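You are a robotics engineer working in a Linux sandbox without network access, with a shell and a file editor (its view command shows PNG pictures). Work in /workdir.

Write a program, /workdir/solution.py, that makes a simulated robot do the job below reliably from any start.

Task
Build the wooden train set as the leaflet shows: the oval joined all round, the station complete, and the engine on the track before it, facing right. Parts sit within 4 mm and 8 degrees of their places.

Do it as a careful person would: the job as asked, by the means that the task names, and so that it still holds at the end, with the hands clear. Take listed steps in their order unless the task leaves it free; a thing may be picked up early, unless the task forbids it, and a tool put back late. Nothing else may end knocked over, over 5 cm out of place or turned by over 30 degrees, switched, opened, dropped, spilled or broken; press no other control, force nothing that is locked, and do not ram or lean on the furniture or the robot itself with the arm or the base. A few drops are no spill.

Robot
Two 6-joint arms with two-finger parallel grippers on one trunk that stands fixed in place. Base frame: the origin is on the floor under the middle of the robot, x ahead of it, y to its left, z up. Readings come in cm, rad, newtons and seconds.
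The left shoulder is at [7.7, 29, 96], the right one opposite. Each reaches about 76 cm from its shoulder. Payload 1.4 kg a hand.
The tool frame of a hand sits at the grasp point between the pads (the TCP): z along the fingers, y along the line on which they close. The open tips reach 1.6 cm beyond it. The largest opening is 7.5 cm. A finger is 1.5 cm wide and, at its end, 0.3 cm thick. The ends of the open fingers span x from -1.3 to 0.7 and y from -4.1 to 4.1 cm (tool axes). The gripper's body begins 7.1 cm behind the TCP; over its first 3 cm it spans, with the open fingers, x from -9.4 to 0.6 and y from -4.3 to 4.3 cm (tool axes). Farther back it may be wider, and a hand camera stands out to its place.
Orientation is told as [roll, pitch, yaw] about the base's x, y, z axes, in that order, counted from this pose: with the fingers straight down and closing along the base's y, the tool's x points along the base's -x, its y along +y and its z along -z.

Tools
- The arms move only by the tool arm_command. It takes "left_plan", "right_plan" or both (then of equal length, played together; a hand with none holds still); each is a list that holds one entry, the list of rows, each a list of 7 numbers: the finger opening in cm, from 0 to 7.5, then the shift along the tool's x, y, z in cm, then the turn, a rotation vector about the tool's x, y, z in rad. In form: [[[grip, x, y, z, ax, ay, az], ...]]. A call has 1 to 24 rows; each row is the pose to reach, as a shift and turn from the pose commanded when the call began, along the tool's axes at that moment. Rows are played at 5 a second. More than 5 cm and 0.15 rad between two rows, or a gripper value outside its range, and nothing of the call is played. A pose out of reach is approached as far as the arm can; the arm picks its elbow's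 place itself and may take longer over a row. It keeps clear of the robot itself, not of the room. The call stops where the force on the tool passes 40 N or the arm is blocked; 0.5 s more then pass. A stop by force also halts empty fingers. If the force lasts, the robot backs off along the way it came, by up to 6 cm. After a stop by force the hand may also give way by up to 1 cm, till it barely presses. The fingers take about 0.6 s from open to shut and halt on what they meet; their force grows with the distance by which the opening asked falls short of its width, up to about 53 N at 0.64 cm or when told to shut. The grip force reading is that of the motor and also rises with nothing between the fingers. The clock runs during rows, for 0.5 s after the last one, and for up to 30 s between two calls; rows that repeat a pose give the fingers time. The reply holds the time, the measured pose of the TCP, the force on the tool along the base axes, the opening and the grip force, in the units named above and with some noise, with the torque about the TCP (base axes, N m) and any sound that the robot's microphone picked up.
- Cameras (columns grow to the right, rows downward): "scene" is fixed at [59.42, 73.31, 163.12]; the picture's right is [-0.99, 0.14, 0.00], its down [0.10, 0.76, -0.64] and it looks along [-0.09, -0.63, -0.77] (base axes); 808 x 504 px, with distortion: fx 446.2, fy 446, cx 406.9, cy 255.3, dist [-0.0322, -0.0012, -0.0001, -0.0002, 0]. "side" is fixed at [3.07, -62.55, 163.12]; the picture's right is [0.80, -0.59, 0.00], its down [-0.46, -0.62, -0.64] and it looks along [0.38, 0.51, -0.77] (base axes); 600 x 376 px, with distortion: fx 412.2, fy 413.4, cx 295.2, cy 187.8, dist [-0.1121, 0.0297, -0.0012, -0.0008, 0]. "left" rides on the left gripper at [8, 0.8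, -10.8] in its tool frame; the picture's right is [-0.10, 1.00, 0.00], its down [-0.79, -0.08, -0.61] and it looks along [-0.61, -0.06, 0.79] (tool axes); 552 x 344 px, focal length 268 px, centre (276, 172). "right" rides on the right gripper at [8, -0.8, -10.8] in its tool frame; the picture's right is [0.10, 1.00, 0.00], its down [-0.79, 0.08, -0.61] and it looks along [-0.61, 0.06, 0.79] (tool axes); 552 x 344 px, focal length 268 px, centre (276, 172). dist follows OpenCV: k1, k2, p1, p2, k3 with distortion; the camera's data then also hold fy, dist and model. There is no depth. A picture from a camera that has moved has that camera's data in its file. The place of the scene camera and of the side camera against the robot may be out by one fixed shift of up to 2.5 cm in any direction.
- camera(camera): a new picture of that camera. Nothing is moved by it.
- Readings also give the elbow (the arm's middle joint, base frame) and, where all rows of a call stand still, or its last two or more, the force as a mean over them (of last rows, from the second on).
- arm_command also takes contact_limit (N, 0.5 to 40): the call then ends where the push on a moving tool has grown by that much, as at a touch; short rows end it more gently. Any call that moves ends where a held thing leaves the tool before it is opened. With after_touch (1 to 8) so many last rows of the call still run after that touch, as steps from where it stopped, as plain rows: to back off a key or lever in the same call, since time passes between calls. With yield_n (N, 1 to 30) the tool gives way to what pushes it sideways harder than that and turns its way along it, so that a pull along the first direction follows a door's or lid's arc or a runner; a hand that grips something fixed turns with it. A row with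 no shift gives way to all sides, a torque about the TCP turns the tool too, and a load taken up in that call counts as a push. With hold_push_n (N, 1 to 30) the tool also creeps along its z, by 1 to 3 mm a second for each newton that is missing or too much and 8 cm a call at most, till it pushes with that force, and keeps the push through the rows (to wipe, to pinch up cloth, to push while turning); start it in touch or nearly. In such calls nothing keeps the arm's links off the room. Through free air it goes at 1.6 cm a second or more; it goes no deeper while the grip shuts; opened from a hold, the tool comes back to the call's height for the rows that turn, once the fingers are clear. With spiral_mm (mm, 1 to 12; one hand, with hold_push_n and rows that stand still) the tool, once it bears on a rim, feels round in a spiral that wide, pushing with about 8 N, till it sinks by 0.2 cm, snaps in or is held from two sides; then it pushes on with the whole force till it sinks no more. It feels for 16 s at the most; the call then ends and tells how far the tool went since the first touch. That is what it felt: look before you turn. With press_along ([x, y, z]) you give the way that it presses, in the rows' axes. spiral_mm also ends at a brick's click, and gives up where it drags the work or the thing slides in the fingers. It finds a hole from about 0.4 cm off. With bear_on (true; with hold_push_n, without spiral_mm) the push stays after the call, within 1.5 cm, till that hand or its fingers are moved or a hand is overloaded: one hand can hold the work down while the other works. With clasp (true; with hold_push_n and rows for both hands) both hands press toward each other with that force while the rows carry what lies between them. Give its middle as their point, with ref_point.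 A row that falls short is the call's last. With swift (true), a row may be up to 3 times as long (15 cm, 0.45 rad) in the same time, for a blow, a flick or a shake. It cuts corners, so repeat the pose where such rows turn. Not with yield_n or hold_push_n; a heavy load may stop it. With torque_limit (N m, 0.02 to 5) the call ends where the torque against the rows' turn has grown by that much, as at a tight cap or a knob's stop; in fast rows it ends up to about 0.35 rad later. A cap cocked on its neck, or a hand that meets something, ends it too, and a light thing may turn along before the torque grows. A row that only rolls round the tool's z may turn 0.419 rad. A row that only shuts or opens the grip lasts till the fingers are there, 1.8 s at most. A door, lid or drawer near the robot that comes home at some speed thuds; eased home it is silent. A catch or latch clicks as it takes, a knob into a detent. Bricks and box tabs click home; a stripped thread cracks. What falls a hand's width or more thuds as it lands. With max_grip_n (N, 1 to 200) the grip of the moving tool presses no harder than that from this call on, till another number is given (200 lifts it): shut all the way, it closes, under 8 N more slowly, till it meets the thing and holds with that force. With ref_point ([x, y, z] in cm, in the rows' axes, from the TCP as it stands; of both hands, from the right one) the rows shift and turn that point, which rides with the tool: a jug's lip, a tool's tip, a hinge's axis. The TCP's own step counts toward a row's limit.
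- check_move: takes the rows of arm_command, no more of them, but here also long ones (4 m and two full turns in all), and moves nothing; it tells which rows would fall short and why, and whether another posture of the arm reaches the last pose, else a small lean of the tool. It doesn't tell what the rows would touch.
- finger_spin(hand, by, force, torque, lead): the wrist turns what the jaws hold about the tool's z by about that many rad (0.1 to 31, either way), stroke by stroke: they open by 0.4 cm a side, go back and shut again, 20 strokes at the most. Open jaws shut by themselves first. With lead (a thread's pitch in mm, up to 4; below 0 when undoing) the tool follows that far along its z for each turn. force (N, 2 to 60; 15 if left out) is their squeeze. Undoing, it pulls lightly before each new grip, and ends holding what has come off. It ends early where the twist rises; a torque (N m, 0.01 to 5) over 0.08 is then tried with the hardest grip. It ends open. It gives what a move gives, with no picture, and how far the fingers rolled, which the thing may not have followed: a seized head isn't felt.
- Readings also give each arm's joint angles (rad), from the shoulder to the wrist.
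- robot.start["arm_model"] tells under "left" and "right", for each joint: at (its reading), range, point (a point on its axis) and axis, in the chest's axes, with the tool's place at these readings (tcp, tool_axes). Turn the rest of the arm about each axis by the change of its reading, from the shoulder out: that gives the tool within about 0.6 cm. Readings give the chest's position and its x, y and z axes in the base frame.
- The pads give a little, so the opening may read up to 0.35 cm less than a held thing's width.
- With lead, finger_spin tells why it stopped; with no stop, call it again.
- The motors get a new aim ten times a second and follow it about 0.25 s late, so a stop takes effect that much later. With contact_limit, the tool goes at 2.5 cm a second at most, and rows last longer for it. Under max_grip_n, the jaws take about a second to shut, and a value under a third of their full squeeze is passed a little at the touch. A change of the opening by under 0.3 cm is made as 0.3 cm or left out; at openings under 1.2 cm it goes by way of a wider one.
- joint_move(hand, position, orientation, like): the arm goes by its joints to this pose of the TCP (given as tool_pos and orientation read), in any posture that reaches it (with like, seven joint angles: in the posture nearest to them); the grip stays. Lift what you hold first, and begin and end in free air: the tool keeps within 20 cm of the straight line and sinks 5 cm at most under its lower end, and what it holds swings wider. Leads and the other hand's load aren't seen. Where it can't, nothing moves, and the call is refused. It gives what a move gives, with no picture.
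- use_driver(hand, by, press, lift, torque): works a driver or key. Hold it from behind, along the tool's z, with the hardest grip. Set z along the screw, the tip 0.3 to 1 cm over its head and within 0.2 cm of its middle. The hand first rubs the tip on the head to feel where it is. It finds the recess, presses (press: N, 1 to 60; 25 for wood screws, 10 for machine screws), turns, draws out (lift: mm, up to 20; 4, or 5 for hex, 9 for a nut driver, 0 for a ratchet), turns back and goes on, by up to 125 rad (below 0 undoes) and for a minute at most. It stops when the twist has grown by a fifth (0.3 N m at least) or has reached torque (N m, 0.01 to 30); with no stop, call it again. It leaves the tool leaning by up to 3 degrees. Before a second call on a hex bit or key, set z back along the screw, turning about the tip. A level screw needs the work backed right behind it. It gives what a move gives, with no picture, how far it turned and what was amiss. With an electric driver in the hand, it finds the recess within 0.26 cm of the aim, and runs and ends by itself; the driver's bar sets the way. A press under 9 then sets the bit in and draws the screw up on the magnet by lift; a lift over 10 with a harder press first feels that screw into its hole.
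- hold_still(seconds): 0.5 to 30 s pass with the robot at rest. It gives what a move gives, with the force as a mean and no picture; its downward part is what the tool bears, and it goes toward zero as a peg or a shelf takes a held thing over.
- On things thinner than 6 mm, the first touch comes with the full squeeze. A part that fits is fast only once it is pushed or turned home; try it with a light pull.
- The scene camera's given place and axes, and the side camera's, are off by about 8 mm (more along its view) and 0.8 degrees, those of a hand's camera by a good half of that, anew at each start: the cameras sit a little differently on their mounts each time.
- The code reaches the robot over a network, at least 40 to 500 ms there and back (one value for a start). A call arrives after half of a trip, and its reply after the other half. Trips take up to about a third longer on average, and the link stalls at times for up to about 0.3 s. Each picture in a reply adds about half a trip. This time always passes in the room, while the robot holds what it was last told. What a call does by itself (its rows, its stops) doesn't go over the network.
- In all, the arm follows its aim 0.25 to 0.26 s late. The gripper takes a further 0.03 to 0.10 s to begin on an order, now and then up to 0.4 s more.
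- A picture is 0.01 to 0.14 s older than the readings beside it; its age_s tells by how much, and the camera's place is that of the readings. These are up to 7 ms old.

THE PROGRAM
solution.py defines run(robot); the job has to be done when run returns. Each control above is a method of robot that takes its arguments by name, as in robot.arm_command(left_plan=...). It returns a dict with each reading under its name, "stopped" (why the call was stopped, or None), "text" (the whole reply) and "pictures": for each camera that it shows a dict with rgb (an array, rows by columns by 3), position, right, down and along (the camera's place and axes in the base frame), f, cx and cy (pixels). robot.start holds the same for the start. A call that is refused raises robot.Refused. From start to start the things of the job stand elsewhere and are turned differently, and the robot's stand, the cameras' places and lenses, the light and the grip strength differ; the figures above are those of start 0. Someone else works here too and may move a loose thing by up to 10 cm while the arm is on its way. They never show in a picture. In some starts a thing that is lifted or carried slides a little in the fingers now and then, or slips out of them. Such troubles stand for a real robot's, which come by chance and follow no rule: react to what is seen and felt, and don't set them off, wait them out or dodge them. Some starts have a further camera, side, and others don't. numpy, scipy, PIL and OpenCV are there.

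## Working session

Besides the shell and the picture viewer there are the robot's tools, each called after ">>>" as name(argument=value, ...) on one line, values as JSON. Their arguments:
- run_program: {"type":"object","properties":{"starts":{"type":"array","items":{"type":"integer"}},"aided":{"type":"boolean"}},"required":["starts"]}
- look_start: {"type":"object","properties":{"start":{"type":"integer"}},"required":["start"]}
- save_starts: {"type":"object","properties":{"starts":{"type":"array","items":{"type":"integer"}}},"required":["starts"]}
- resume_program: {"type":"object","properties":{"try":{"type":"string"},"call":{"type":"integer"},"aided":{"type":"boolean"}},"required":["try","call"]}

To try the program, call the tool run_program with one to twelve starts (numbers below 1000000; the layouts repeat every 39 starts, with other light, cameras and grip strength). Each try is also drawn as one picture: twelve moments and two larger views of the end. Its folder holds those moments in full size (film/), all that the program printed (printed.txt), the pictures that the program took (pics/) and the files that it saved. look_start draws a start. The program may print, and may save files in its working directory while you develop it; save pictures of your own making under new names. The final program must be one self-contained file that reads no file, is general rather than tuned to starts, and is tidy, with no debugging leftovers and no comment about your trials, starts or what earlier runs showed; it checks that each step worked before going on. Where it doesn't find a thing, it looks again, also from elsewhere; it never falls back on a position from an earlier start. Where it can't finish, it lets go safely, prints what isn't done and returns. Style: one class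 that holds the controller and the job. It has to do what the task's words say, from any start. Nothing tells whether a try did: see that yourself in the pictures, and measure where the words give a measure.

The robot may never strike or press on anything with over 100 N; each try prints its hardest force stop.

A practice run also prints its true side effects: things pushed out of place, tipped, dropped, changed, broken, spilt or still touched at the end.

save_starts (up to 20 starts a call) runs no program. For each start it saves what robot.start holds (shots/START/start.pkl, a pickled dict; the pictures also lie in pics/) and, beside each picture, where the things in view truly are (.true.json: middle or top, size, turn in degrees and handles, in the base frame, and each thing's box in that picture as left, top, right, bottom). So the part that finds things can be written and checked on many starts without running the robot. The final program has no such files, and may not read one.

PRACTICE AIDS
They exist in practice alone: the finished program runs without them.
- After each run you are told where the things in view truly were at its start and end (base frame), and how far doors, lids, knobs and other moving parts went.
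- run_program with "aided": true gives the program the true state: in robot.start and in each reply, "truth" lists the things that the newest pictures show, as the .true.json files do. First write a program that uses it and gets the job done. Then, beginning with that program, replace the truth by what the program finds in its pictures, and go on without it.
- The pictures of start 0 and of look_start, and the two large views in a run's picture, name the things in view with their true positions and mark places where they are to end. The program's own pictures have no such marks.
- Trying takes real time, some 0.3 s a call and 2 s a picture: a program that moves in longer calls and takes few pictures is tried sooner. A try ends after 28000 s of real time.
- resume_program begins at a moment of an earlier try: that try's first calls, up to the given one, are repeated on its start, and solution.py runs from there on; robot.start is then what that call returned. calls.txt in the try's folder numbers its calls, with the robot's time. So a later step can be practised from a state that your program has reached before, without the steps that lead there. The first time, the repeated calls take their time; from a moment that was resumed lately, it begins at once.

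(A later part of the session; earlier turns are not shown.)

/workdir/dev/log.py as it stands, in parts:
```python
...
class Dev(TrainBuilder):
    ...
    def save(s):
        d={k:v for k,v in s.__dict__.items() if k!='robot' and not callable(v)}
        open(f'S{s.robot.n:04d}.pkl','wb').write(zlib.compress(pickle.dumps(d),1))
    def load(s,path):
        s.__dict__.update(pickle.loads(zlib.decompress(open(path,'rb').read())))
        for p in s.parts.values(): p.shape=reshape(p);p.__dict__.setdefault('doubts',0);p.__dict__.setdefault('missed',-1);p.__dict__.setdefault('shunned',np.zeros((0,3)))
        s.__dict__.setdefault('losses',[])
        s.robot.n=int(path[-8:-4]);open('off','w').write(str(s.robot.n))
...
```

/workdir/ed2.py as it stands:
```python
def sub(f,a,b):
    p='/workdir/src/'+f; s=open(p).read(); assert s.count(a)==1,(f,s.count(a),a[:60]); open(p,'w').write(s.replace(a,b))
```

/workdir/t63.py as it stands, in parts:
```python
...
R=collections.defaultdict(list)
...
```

```bash
cd /workdir; cat replay.py | head -60; head -5 runs/054_start317/calls.txt | cut -c1-200; awk '{print}' runs/054_start317/calls.txt | grep -n "camera" | awk -F'[ :]' '{print}' | cut -c1-70 | sed -n '60,200p' | awk 'NR%6==0'
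```

```text
from dv import *
def reshape(p):
    S=[MODELS[p.kind]]+TOPPLED.get(p.kind,[])
    return S[int(p.shape)] if isinstance(p.shape,int) else min(S,key=lambda x:abs(x.centre-p.shape.centre).sum())
def load(path):
    f=open(path+'/calls.pkl','rb');L=[]
    while True:
        try: L.append(pickle.load(f))
        except EOFError: return L
class Fake:
    class Refused(Exception): pass
    def __init__(s,path): s.L=load(path);s.start=s.L[0][2];s.i=0
    def __getattr__(s,name):
        def call(**kw):
            s.i+=1;n,k,r=s.L[s.i];assert n==name,(n,name,s.i);return r
        return call
def overlay(b,v,flip=True):
    im=(255*np.clip(v.colour/255,0,1)**.8).astype('u1')
    for p in b.parts.values():
        if depth(v,p.pose[:3,3])<4: continue
        px=project(v,model_edges(v,p.shape,p.pose)[0]);col=(255,0,255) if p.seen==b.looks else (0,255,255)
        for q in np.rint(px).astype(int):
            if 0<=q[0]<552 and 0<=q[1]<344: im[q[1],q[0]]=col
    return im[::-1,::-1]
import zlib,glob,os
def state(path):
    b=TrainBuilder(None);b.__dict__.update(pickle.loads(zlib.decompress(open(path,'rb').read())))
    for p in b.parts.values(): p.shape=reshape(p)
    b.__dict__.setdefault('unfound',[])
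    return b
class Stop(Exception): pass
def upto(run,n):
    """builder replayed to just before call n (needs unchanged decisions)"""
    r=glob.glob('/workdir/runs/'+run+'*')[0];S=[f for f in sorted(glob.glob(r+'/S*.pkl')) if int(f[-8:-4])<n][-1]
    b=state(S);L=load(r);n0=int(S[-8:-4]);off=int(open(r+'/off').read()) if os.path.exists(r+'/off') else 0
    class F:
        Refused=Stop;i=n0
        def __getattr__(s,name):
            def call(**kw):
                s.i+=1
                if s.i==n: raise Stop
                k,_,rep=L[s.i-off];assert k==name,(k,name,s.i);return rep
            return call
    b.robot=F();b.note=b.say=b.save=lambda *a:None
    try: b.carry_on()
    except Stop: pass
    return b,L[n-off][2]
_L={}
def snap(run,n):
    """builder just before look n, ready for b.look(arm)"""
    r=glob.glob('/workdir/runs/'+run+'*')[0]
    if r not in _L: _L.clear();_L[r]=load(r)
    off=int(open(r+'/off').read()) if os.path.exists(r+'/off') else 0
    _,kw,rep=_L[r][n-off];b=TrainBuilder(Record(camera=lambda **k:rep));b.__dict__.update(pickle.load(open(r+'/K%04d.pkl'%n,'rb')))
    for p in b.parts.values(): p.shape=reshape(p)
    for a in b.arms: a.held=b.parts.get(a.held)
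    for p in b.parts.values(): p.lamps=float(np.max(p.lamps))
    if b.site is not None:
        b.take_stock()
        for i in range(max([0]+[k+1 for k,p in enumerate(b.occupants) if p])): b.tallies['done',i]=1
1 1.6 s joint_move
2 3.1 s joint_move
3 4.6 s arm_command
4 7.1 s arm_command
5 7.3 s camera
172:172 260.1 s camera
190:190 284.1 s camera
205:205 309.3 s camera
218:218 334.2 s camera
232:232 359.1 s camera
249:249 395.4 s camera
264:264 424.4 s camera
278:278 454.5 s camera
293:293 485.8 s camera
308:308 512.7 s camera
322:322 541.9 s camera
339:339 560.7 s camera
357:357 584.5 s camera
375:375 607.2 s camera
388:388 619.6 s camera
404:404 635.7 s camera
425:425 661.6 s camera
441:441 683.4 s camera
456:456 699.1 s camera
472:472 725.3 s camera
489:489 746.2 s camera
504:504 762.4 s camera
521:521 789.1 s camera
```

```bash
cd /workdir && ls runs/054_start317/pics | grep png | awk 'NR<=20' | tr '\n' ' '; echo; ls runs/054_start317/pics | grep -c png; cat > pm.py <<'EOF'
import sys,glob,json
import numpy as np
from PIL import Image, ImageDraw
run,x,y,hi,out=sys.argv[1],float(sys.argv[2]),float(sys.argv[3]),int(sys.argv[4]),sys.argv[5]
fs=sorted(glob.glob(f'runs/{run}/pics/*.png'),key=lambda f:int(f.split('/')[-1].split('_')[0]))
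ims=[]
for f in fs:
    n=int(f.split('/')[-1].split('_')[0])
    if n>hi or not f.endswith('right.png'): continue
    j=json.load(open(f[:-4]+'.json'))
    if not ims and n==0: print(j.keys())
    try:
        P=np.array([x,y,74.6])-np.array(j['position']);R=np.array([j['right'],j['down'],j['along']]);q=R@P
    except Exception as e: print(j); break
    if q[2]<3: continue
    u=j['f']*q[0]/q[2]+j['cx'];v=j['f']*q[1]/q[2]+j['cy']
    if 0<u<552 and 0<v<344:
        im=Image.open(f).convert('RGB');d=ImageDraw.Draw(im);d.ellipse((u-4,v-4,u+4,v+4),outline=(255,0,255));im=im.rotate(180)
        ImageDraw.Draw(im).text((4,4),f.split('/')[-1],fill=(255,255,0));ims.append(im.resize((414,258)))
print(len(ims));ims=ims[:16]
M=Image.new('RGB',(414*4,258*((len(ims)+3)//4)))
for k,im in enumerate(ims): M.paste(im,((k%4)*414,(k//4)*258))
M.save(out)
EOF
python3 pm.py 054_start317 21.2 -33 380 v/s.png
```

```text
000_left.png 000_right.png 000_scene.png 000_side.png 006_left.png 009_left.png 011_left.png 014_left.png 016_left.png 019_left.png 022_right.png 025_right.png 027_right.png 029_right.png 032_right.png 034_right.png 037_right.png 041_left.png 043_left.png 047_right.png 
273
dict_keys(['position', 'right', 'down', 'along', 'f', 'cx', 'cy', 'age_s'])
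16
```

View /workdir/v/s.png

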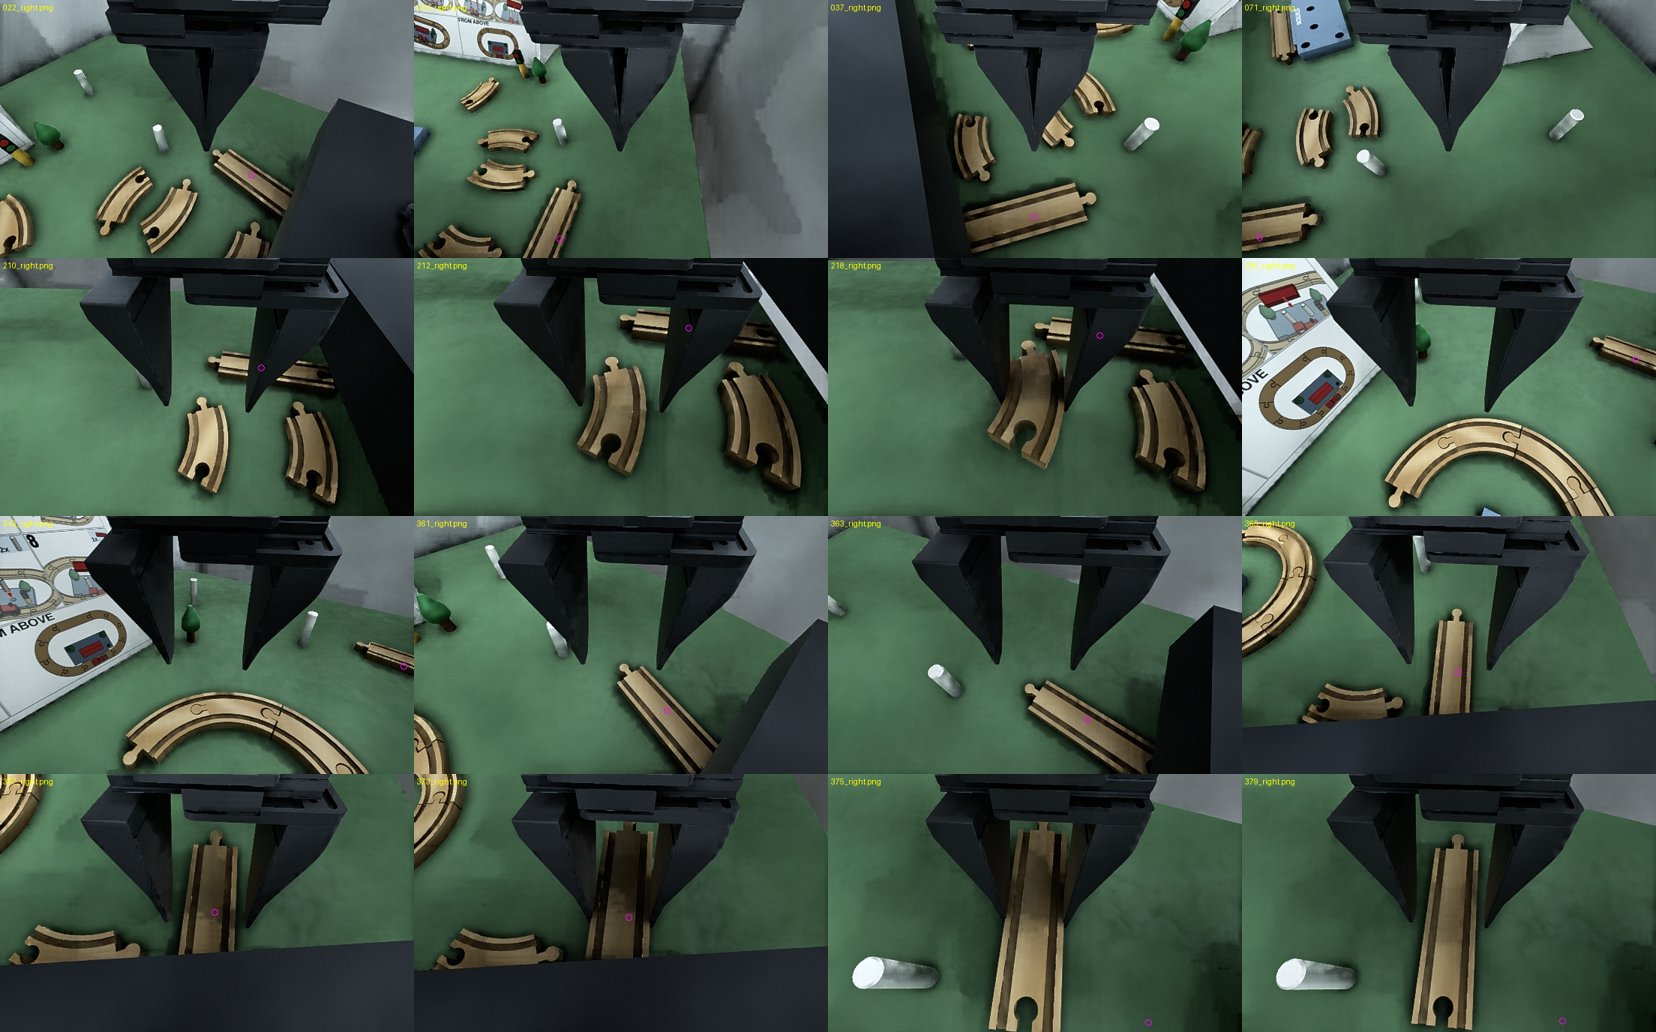

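```bash
cd /workdir && cat > pl.py <<'EOF'
import sys,glob,json
import numpy as np
run,lo,hi=sys.argv[1],int(sys.argv[2]),int(sys.argv[3])
fs=sorted(glob.glob(f'runs/{run}/pics/*.json'),key=lambda f:int(f.split('/')[-1].split('_')[0]))
o=[]
for f in fs:
    n=int(f.split('/')[-1].split('_')[0])
    if not lo<=n<=hi or 'true' in f or n==0: continue
    j=json.load(open(f));p=np.array(j['position']);a=np.array(j['along']);h=p+a*(74-p[2])/a[2]
    o.append('%d%s(%.0f,%.0f)'%(n,f.split('_')[-1][0],h[0],h[1]))
print(' '.join(o))
EOF
python3 pl.py 054_start317 1 365; sed -n 880,932p solution.py; sed -n 1476,1481p solution.py; cat dev/rec.py dev/main.py; wc -l dev/log.py
```

```text
6l(32,38) 9l(29,3) 11l(57,6) 14l(68,37) 16l(41,54) 19l(42,39) 22r(32,-37) 25r(29,-3) 27r(57,-6) 29r(67,-37) 32r(40,-54) 34r(42,-40) 37r(26,-23) 41l(67,89) 43l(59,120) 47r(67,-61) 51l(24,60) 55r(26,-8) 58r(39,5) 62l(37,14) 64l(34,49) 67l(22,66) 71r(47,-27) 74r(53,-29) 79l(38,-7) 81l(43,9) 85l(49,48) 87l(53,41) 90l(55,27) 92l(104,53) 96r(76,21) 98r(105,-32) 102r(36,5) 104r(32,4) 113r(38,5) 117l(38,2) 119l(33,3) 125l(34,3) 128l(36,3) 132l(36,3) 134l(41,29) 137l(40,34) 142l(40,33) 144l(30,-14) 147l(29,-12) 149l(29,-11) 151l(28,-11) 154l(29,-13) 159r(34,-13) 161r(35,-18) 168r(35,-17) 170r(36,-13) 172r(34,-13) 174r(34,-12) 176r(33,-12) 178r(34,-12) 181r(34,-12) 184r(35,-13) 186r(55,-11) 188r(50,-10) 193r(51,-10) 196r(44,-9) 198r(43,-10) 200r(42,-11) 202r(41,-11) 204r(42,-11) 207r(44,-10) 210r(29,-30) 212r(28,-25) 218r(28,-26) 222r(46,-2) 224r(46,-4) 226r(46,-4) 228r(45,-5) 231r(46,-3) 235l(62,-9) 238r(37,-0) 240r(59,-7) 242r(48,-19) 245r(38,-36) 247r(34,-12) 250l(38,5) 252l(37,26) 255l(35,49) 257l(37,45) 260r(61,-27) 262r(56,-11) 266l(47,4) 268l(52,25) 271l(45,66) 275r(59,-58) 278l(90,58) 280l(67,32) 283l(68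,31) 287r(39,3) 289r(37,-3) 292r(46,-17) 294r(48,-6) 297l(80,62) 301r(36,-27) 303r(41,-20) 305r(23,10) 308l(80,49) 311l(41,10) 313l(35,46) 315l(38,61) 318r(49,-22) 320r(41,-5) 324l(38,12) 326l(61,33) 328l(55,45) 331r(82,-9) 334l(84,27) 337l(93,92) 340l(98,98) 343r(49,-21) 345r(47,-19) 348r(46,4) 350r(36,0) 353r(39,-35) 355r(37,-14) 358l(35,-11) 361r(32,-36) 363r(31,-40) 365r(25,-32)
            pose = finer[closer.argmax()]
        guesses.append(pose)
    return guesses


# ----------------------------------------------------------------- charts of the table from above

CELL, CORNER, GRID = 0.25, np.array([-10.0, -90.0]), (480, 720)


def cells(points):
    """The rows and columns of the chart under points."""
    index = np.rint((points[..., :2] - CORNER) / CELL).astype(int)
    return index[..., 0].clip(0, GRID[0] - 1), index[..., 1].clip(0, GRID[1] - 1)


def seen_from_above(view, mask):
    """A mask of a picture, laid on the table."""
    to_world = np.array([[0, CELL, CORNER[0]], [CELL, 0, CORNER[1]], [0, 0, 0]])
    to_world[:, 2] -= view.pose[:3, 3]
    lens = np.array([[view.focal, 0, view.centre[0]], [0, view.focal, view.centre[1]], [0, 0, 1]])
    chart = cv2.warpPerspective(mask.astype(np.uint8), lens @ view.pose[:3, :3].T @ to_world,
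                                GRID[::-1], flags=cv2.INTER_NEAREST | cv2.WARP_INVERSE_MAP)
    near = np.zeros(GRID, np.uint8)
    ahead = view.pose[:3, 3] + 20 * view.pose[:3, 2]
    cv2.circle(near, tuple(map(int, cells(ahead)[::-1])), int(52 / CELL), 1, -1)
    return (chart & near) > 0


def relief(placed):
    """A chart of the heights of some shapes, each given with its pose."""
    bodies = [carry(pose, body.points) for shape, pose in placed for body in shape.solids]
    chart = np.zeros(GRID, np.float32)
    for points in sorted(bodies, key=lambda points: points[:, 2].max()):
        fill(chart, ((points[:, :2] - CORNER) / CELL)[:, ::-1], points[:, 2].max())
    return chart


def widen(chart, margin):
    size = 2 * round(margin / CELL) + 1
    return cv2.dilate(chart, cv2.getStructuringElement(cv2.MORPH_ELLIPSE, (size, size)))


def with_headroom(chart):
    """A chart in which what is tall enough to be knocked over counts as a little taller."""
    return chart + np.float32(0.8) * (chart > 4)


def clearance(chart, poses, points):
    """How far some points in the frame of a pose, or of each of many, stay above a chart."""
    points = carry(poses, points)
    return (points[..., 2] - chart[cells(points)]).min(-1)

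        """Charts the open table top, the frame of its near edge, and what stands round it."""
        cloth = relief((part.shape, part.pose) for part in self.parts.values()) > 0
        for glimpse in self.glimpses:
            glimpse.pose = self.camera(glimpse.arm, glimpse.joints)
            cloth |= seen_from_above(glimpse, glimpse.cloth)
        cloth = grow(~grow(~cloth, 3), 3)
import pickle, time, sys, zlib
class Rec:
    """records every call"""
    def __init__(s, robot):
        s.r=robot; s.Refused=robot.Refused; s.start=robot.start; s.f=open('calls.pkl','wb'); s.n=0; s.t=0; s.truth=robot.start.get('truth'); s.last=robot.start
        st=dict(robot.start); st['pictures']={k:v for k,v in st['pictures'].items() if k in ('left','right')}
        pickle.dump(('start',{},st),s.f)
    def __getattr__(s,name):
        def call(**kw):
            r=getattr(s.r,name)(**kw); s.n+=1; s.t=r.get('time_s',s.t); s.truth=r.get('truth',s.truth)
            if 'time_s' in r: s.last=r
            pickle.dump((name,kw,r),s.f); s.f.flush(); return r
        return call
def run(robot):
    import contextlib
    b=Dev(Rec(robot));cv2.setNumThreads(1)
    with open('log.txt','w',buffering=1) as f, contextlib.redirect_stdout(f):
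        try:
            if robot.start['time_s']>0: b.load(open('/workdir/resume.txt').read().strip());b.carry_on()
            else: b.build()
        except Exception: traceback.print_exc(file=sys.stdout)
        b.save()
        if b.site is not None: b.report()
    L=open('log.txt').read().splitlines()
    print(sum('Setback' in l for l in L),'retries;',L[-2][:100] if 'Error' in L[-2] else '',L[-1][:330])
38 dev/log.py
```

```bash
cd /workdir && grep -l "not to be found" runs/0[3-5]*/log.txt runs/0[3-5]*/printed.txt 2>/dev/null | while read f; do echo $f $(grep -c "not to be found" $f) $(grep -m1 "not to be found" $f | cut -c1-60); done; ls -d runs/*start{5,44,83,122,161,200,239,278}; sed -n '/^def blobs/,/^def fit_guess/p' solution.py | head -120
```

```text
runs/030_start44/log.txt 1 Setback: the tree is not to be found
runs/036_start26/log.txt 7 Setback: the engine is not to be found
runs/036_start30/log.txt 4 Setback: the signal is not to be found
runs/038_start35/log.txt 8 Setback: the station is not to be found
runs/045_start211/printed.txt 8 Setback: the curve is not to be found
runs/054_start317/printed.txt 2 Setback: the straight is not to be found
runs/026_start5
runs/027_start44
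runs/029_start44
runs/030_start44
runs/031_start44
runs/040_start83
runs/044_start200
runs/053_start278
def blobs(mask, ground, unknown):
    """The connected patches of a mask that have cloth round a good part of their border."""
    count, index, boxes, centres = cv2.connectedComponentsWithStats(mask.astype(np.uint8))
    for label in range(1, count):
        left, top, width, height, area = boxes[label]
        if area >= 25:
            rim = 5 + min(int(np.sqrt(area) / 10), 12)
            window = np.s_[max(top - rim, 0):top + height + rim,
                           max(left - rim, 0):left + width + rim]
            patch = index[window] == label
            border = grow(patch, rim) & ~grow(patch, rim - 3) & ~unknown[window]
            if ground[window][border].sum() > 0.3 * border.sum():
                yield Record(centre=centres[label], area=area, size=max(width, height))


def boxes_meet(a, b):
    """Whether the boxes round two sets of pixels overlap."""
    return (a.min(0) < b.max(0)).all() and (b.min(0) < a.max(0)).all()


def guess_poses(view, shape, mask, blob, ground):
    """The few level poses at a height in which a model best covers a patch of its paint."""
    place = at_height(view, blob.centre, ground + shape.centre[2])
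    size = np.ptp(shape.points, axis=0).max() * view.focal / depth(view, place)
    if (np.linalg.norm(place - view.pose[:3, 3]) > SIGHT or not 0.3 * size < blob.size < 2.5 * size
            or blob.area < 0.04 * size ** 2):
        return []

    def matches(pose, yaws, reach):
        poses = pose @ shift(*shape.centre) @ turn(2, yaws) @ shift(*-shape.centre)
        found = [match_template(view, shape, pose, mask, int(reach * size) + 4) for pose in poses]
        return map(np.array, zip(*found))

    yaws = np.arange(0, 2 * PI / shape.folds if shape.folds < ROUND else 0.1, PI / 12)
    overlaps, poses = matches(shift(*place - shape.centre), yaws, 0.4)
    peaks = overlaps >= np.maximum(np.roll(overlaps, 1), np.roll(overlaps, -1)).clip(0.45)
    guesses = []
    for pose in poses[peaks][np.argsort(-overlaps[peaks])[:3]]:
        for step in (0.1, 0.05):
            closer, finer = matches(pose, [0, -step, step], step)
            pose = finer[closer.argmax()]
        guesses.append(pose)
    return guesses


# ----------------------------------------------------------------- charts of the table from above

CELL, CORNER, GRID = 0.25, np.array([-10.0, -90.0]), (480, 720)


def cells(points):
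    """The rows and columns of the chart under points."""
    index = np.rint((points[..., :2] - CORNER) / CELL).astype(int)
    return index[..., 0].clip(0, GRID[0] - 1), index[..., 1].clip(0, GRID[1] - 1)


def seen_from_above(view, mask):
    """A mask of a picture, laid on the table."""
    to_world = np.array([[0, CELL, CORNER[0]], [CELL, 0, CORNER[1]], [0, 0, 0]])
    to_world[:, 2] -= view.pose[:3, 3]
    lens = np.array([[view.focal, 0, view.centre[0]], [0, view.focal, view.centre[1]], [0, 0, 1]])
    chart = cv2.warpPerspective(mask.astype(np.uint8), lens @ view.pose[:3, :3].T @ to_world,
                                GRID[::-1], flags=cv2.INTER_NEAREST | cv2.WARP_INVERSE_MAP)
    near = np.zeros(GRID, np.uint8)
    ahead = view.pose[:3, 3] + 20 * view.pose[:3, 2]
    cv2.circle(near, tuple(map(int, cells(ahead)[::-1])), int(52 / CELL), 1, -1)
    return (chart & near) > 0


def relief(placed):
    """A chart of the heights of some shapes, each given with its pose."""
    bodies = [carry(pose, body.points) for shape, pose in placed for body in shape.solids]
    chart = np.zeros(GRID, np.float32)
    for points in sorted(bodies, key=lambda points: points[:, 2].max()):
        fill(chart, ((points[:, :2] - CORNER) / CELL)[:, ::-1], points[:, 2].max())
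    return chart


def widen(chart, margin):
    size = 2 * round(margin / CELL) + 1
    return cv2.dilate(chart, cv2.getStructuringElement(cv2.MORPH_ELLIPSE, (size, size)))


def with_headroom(chart):
    """A chart in which what is tall enough to be knocked over counts as a little taller."""
    return chart + np.float32(0.8) * (chart > 4)


def clearance(chart, poses, points):
    """How far some points in the frame of a pose, or of each of many, stay above a chart."""
    points = carry(poses, points)
    return (points[..., 2] - chart[cells(points)]).min(-1)


# ------------------------------------------------------------------------------------ the leaflet

JOINT_SLACK, ENTRY_SLACK, POST_TOP = 0.045, 0.075, PLATFORM_TOP - HOLE_DEPTH + 6.0
# How far a part may be shifted and turned and still count as sitting in its seat.
SEAT_LIMITS = {"station": (3.5, 0.15), "curve": (1.2, 0.2), "straight": (1.2, 0.2),
               "engine": (0.42, 0.7)}


def joined(kind, previous, pose, slack=JOINT_SLACK):
    """The pose of a piece of track that goes straight on from the peg of another."""
    return pose @ track_end(previous, 1) @ shift(slack) @ inverse(track_end(kind, -1))


def leaflet():
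    """The steps in their order. Each has a kind of part, its pose in the station's frame, and the
    height over that pose at which it enters its seat."""
    steps = [("station", np.eye(4), 0.0)]
    for kind in ["curve"] * 4 + ["straight"] + ["curve"] * 4:
        steps.append((kind, joined(kind, *steps[-1][:2]), TRACK_TOP))
    steps.append(("engine", shift(z=TRACK_TOP - GROOVE), GROOVE))
    holes = (SIGNAL_HOLE,) + TREE_HOLES + POST_HOLES
    for kind, hole in zip(("signal", "tree", "tree", "post", "post"), holes):
        steps.append((kind, shift(*hole, PLATFORM_TOP - HOLE_DEPTH), HOLE_DEPTH))
    steps.append(("roof", shift(0, POST_HOLES[0][1], POST_TOP - ROOF_SOCKET), ROOF_SOCKET))
    return [Record(index=index, kind=kind, shape=MODELS[kind], pose=pose, entry=entry,
                   track=kind in ("curve", "straight"))ls: cannot access 'runs/*start122': No such file or directory
ls: cannot access 'runs/*start161': No such file or directory
ls: cannot access 'runs/*start239': No such file or directory
```

```bash
cd /workdir && python3 -c "
from ed2 import sub
sub('50_class.py','for x in (28, 48, 66) for y in range(-54, 55, 18)]','for x in (20, 34, 50, 66) for y in range(-54, 55, 18)]')
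" && python3 build.py final && python3 lint.py | grep -v "shadows\|unused local"; diff solution.py final_v2.py
```

```text
Traceback (most recent call last):
  File "<string>", line 3, in <module>
    sub('50_class.py','for x in (28, 48, 66) for y in range(-54, 55, 18)]','for x in (20, 34, 50, 66) for y in range(-54, 55, 18)]')
    ~~~^^^^^^^^^^^^^^^^^^^^^^^^^^^^^^^^^^^^^^^^^^^^^^^^^^^^^^^^^^^^^^^^^^^^^^^^^^^^^^^^^^^^^^^^^^^^^^^^^^^^^^^^^^^^^^^^^^^^^^^^^^^^^
  File "/workdir/ed2.py", line 2, in sub
    p='/workdir/src/'+f; s=open(p).read(); assert s.count(a)==1,(f,s.count(a),a[:60]); open(p,'w').write(s.replace(a,b))
                                                  ^^^^^^^^^^^^^
AssertionError: ('50_class.py', 0, 'for x in (28, 48, 66) for y in range(-54, 55, 18)]')
```

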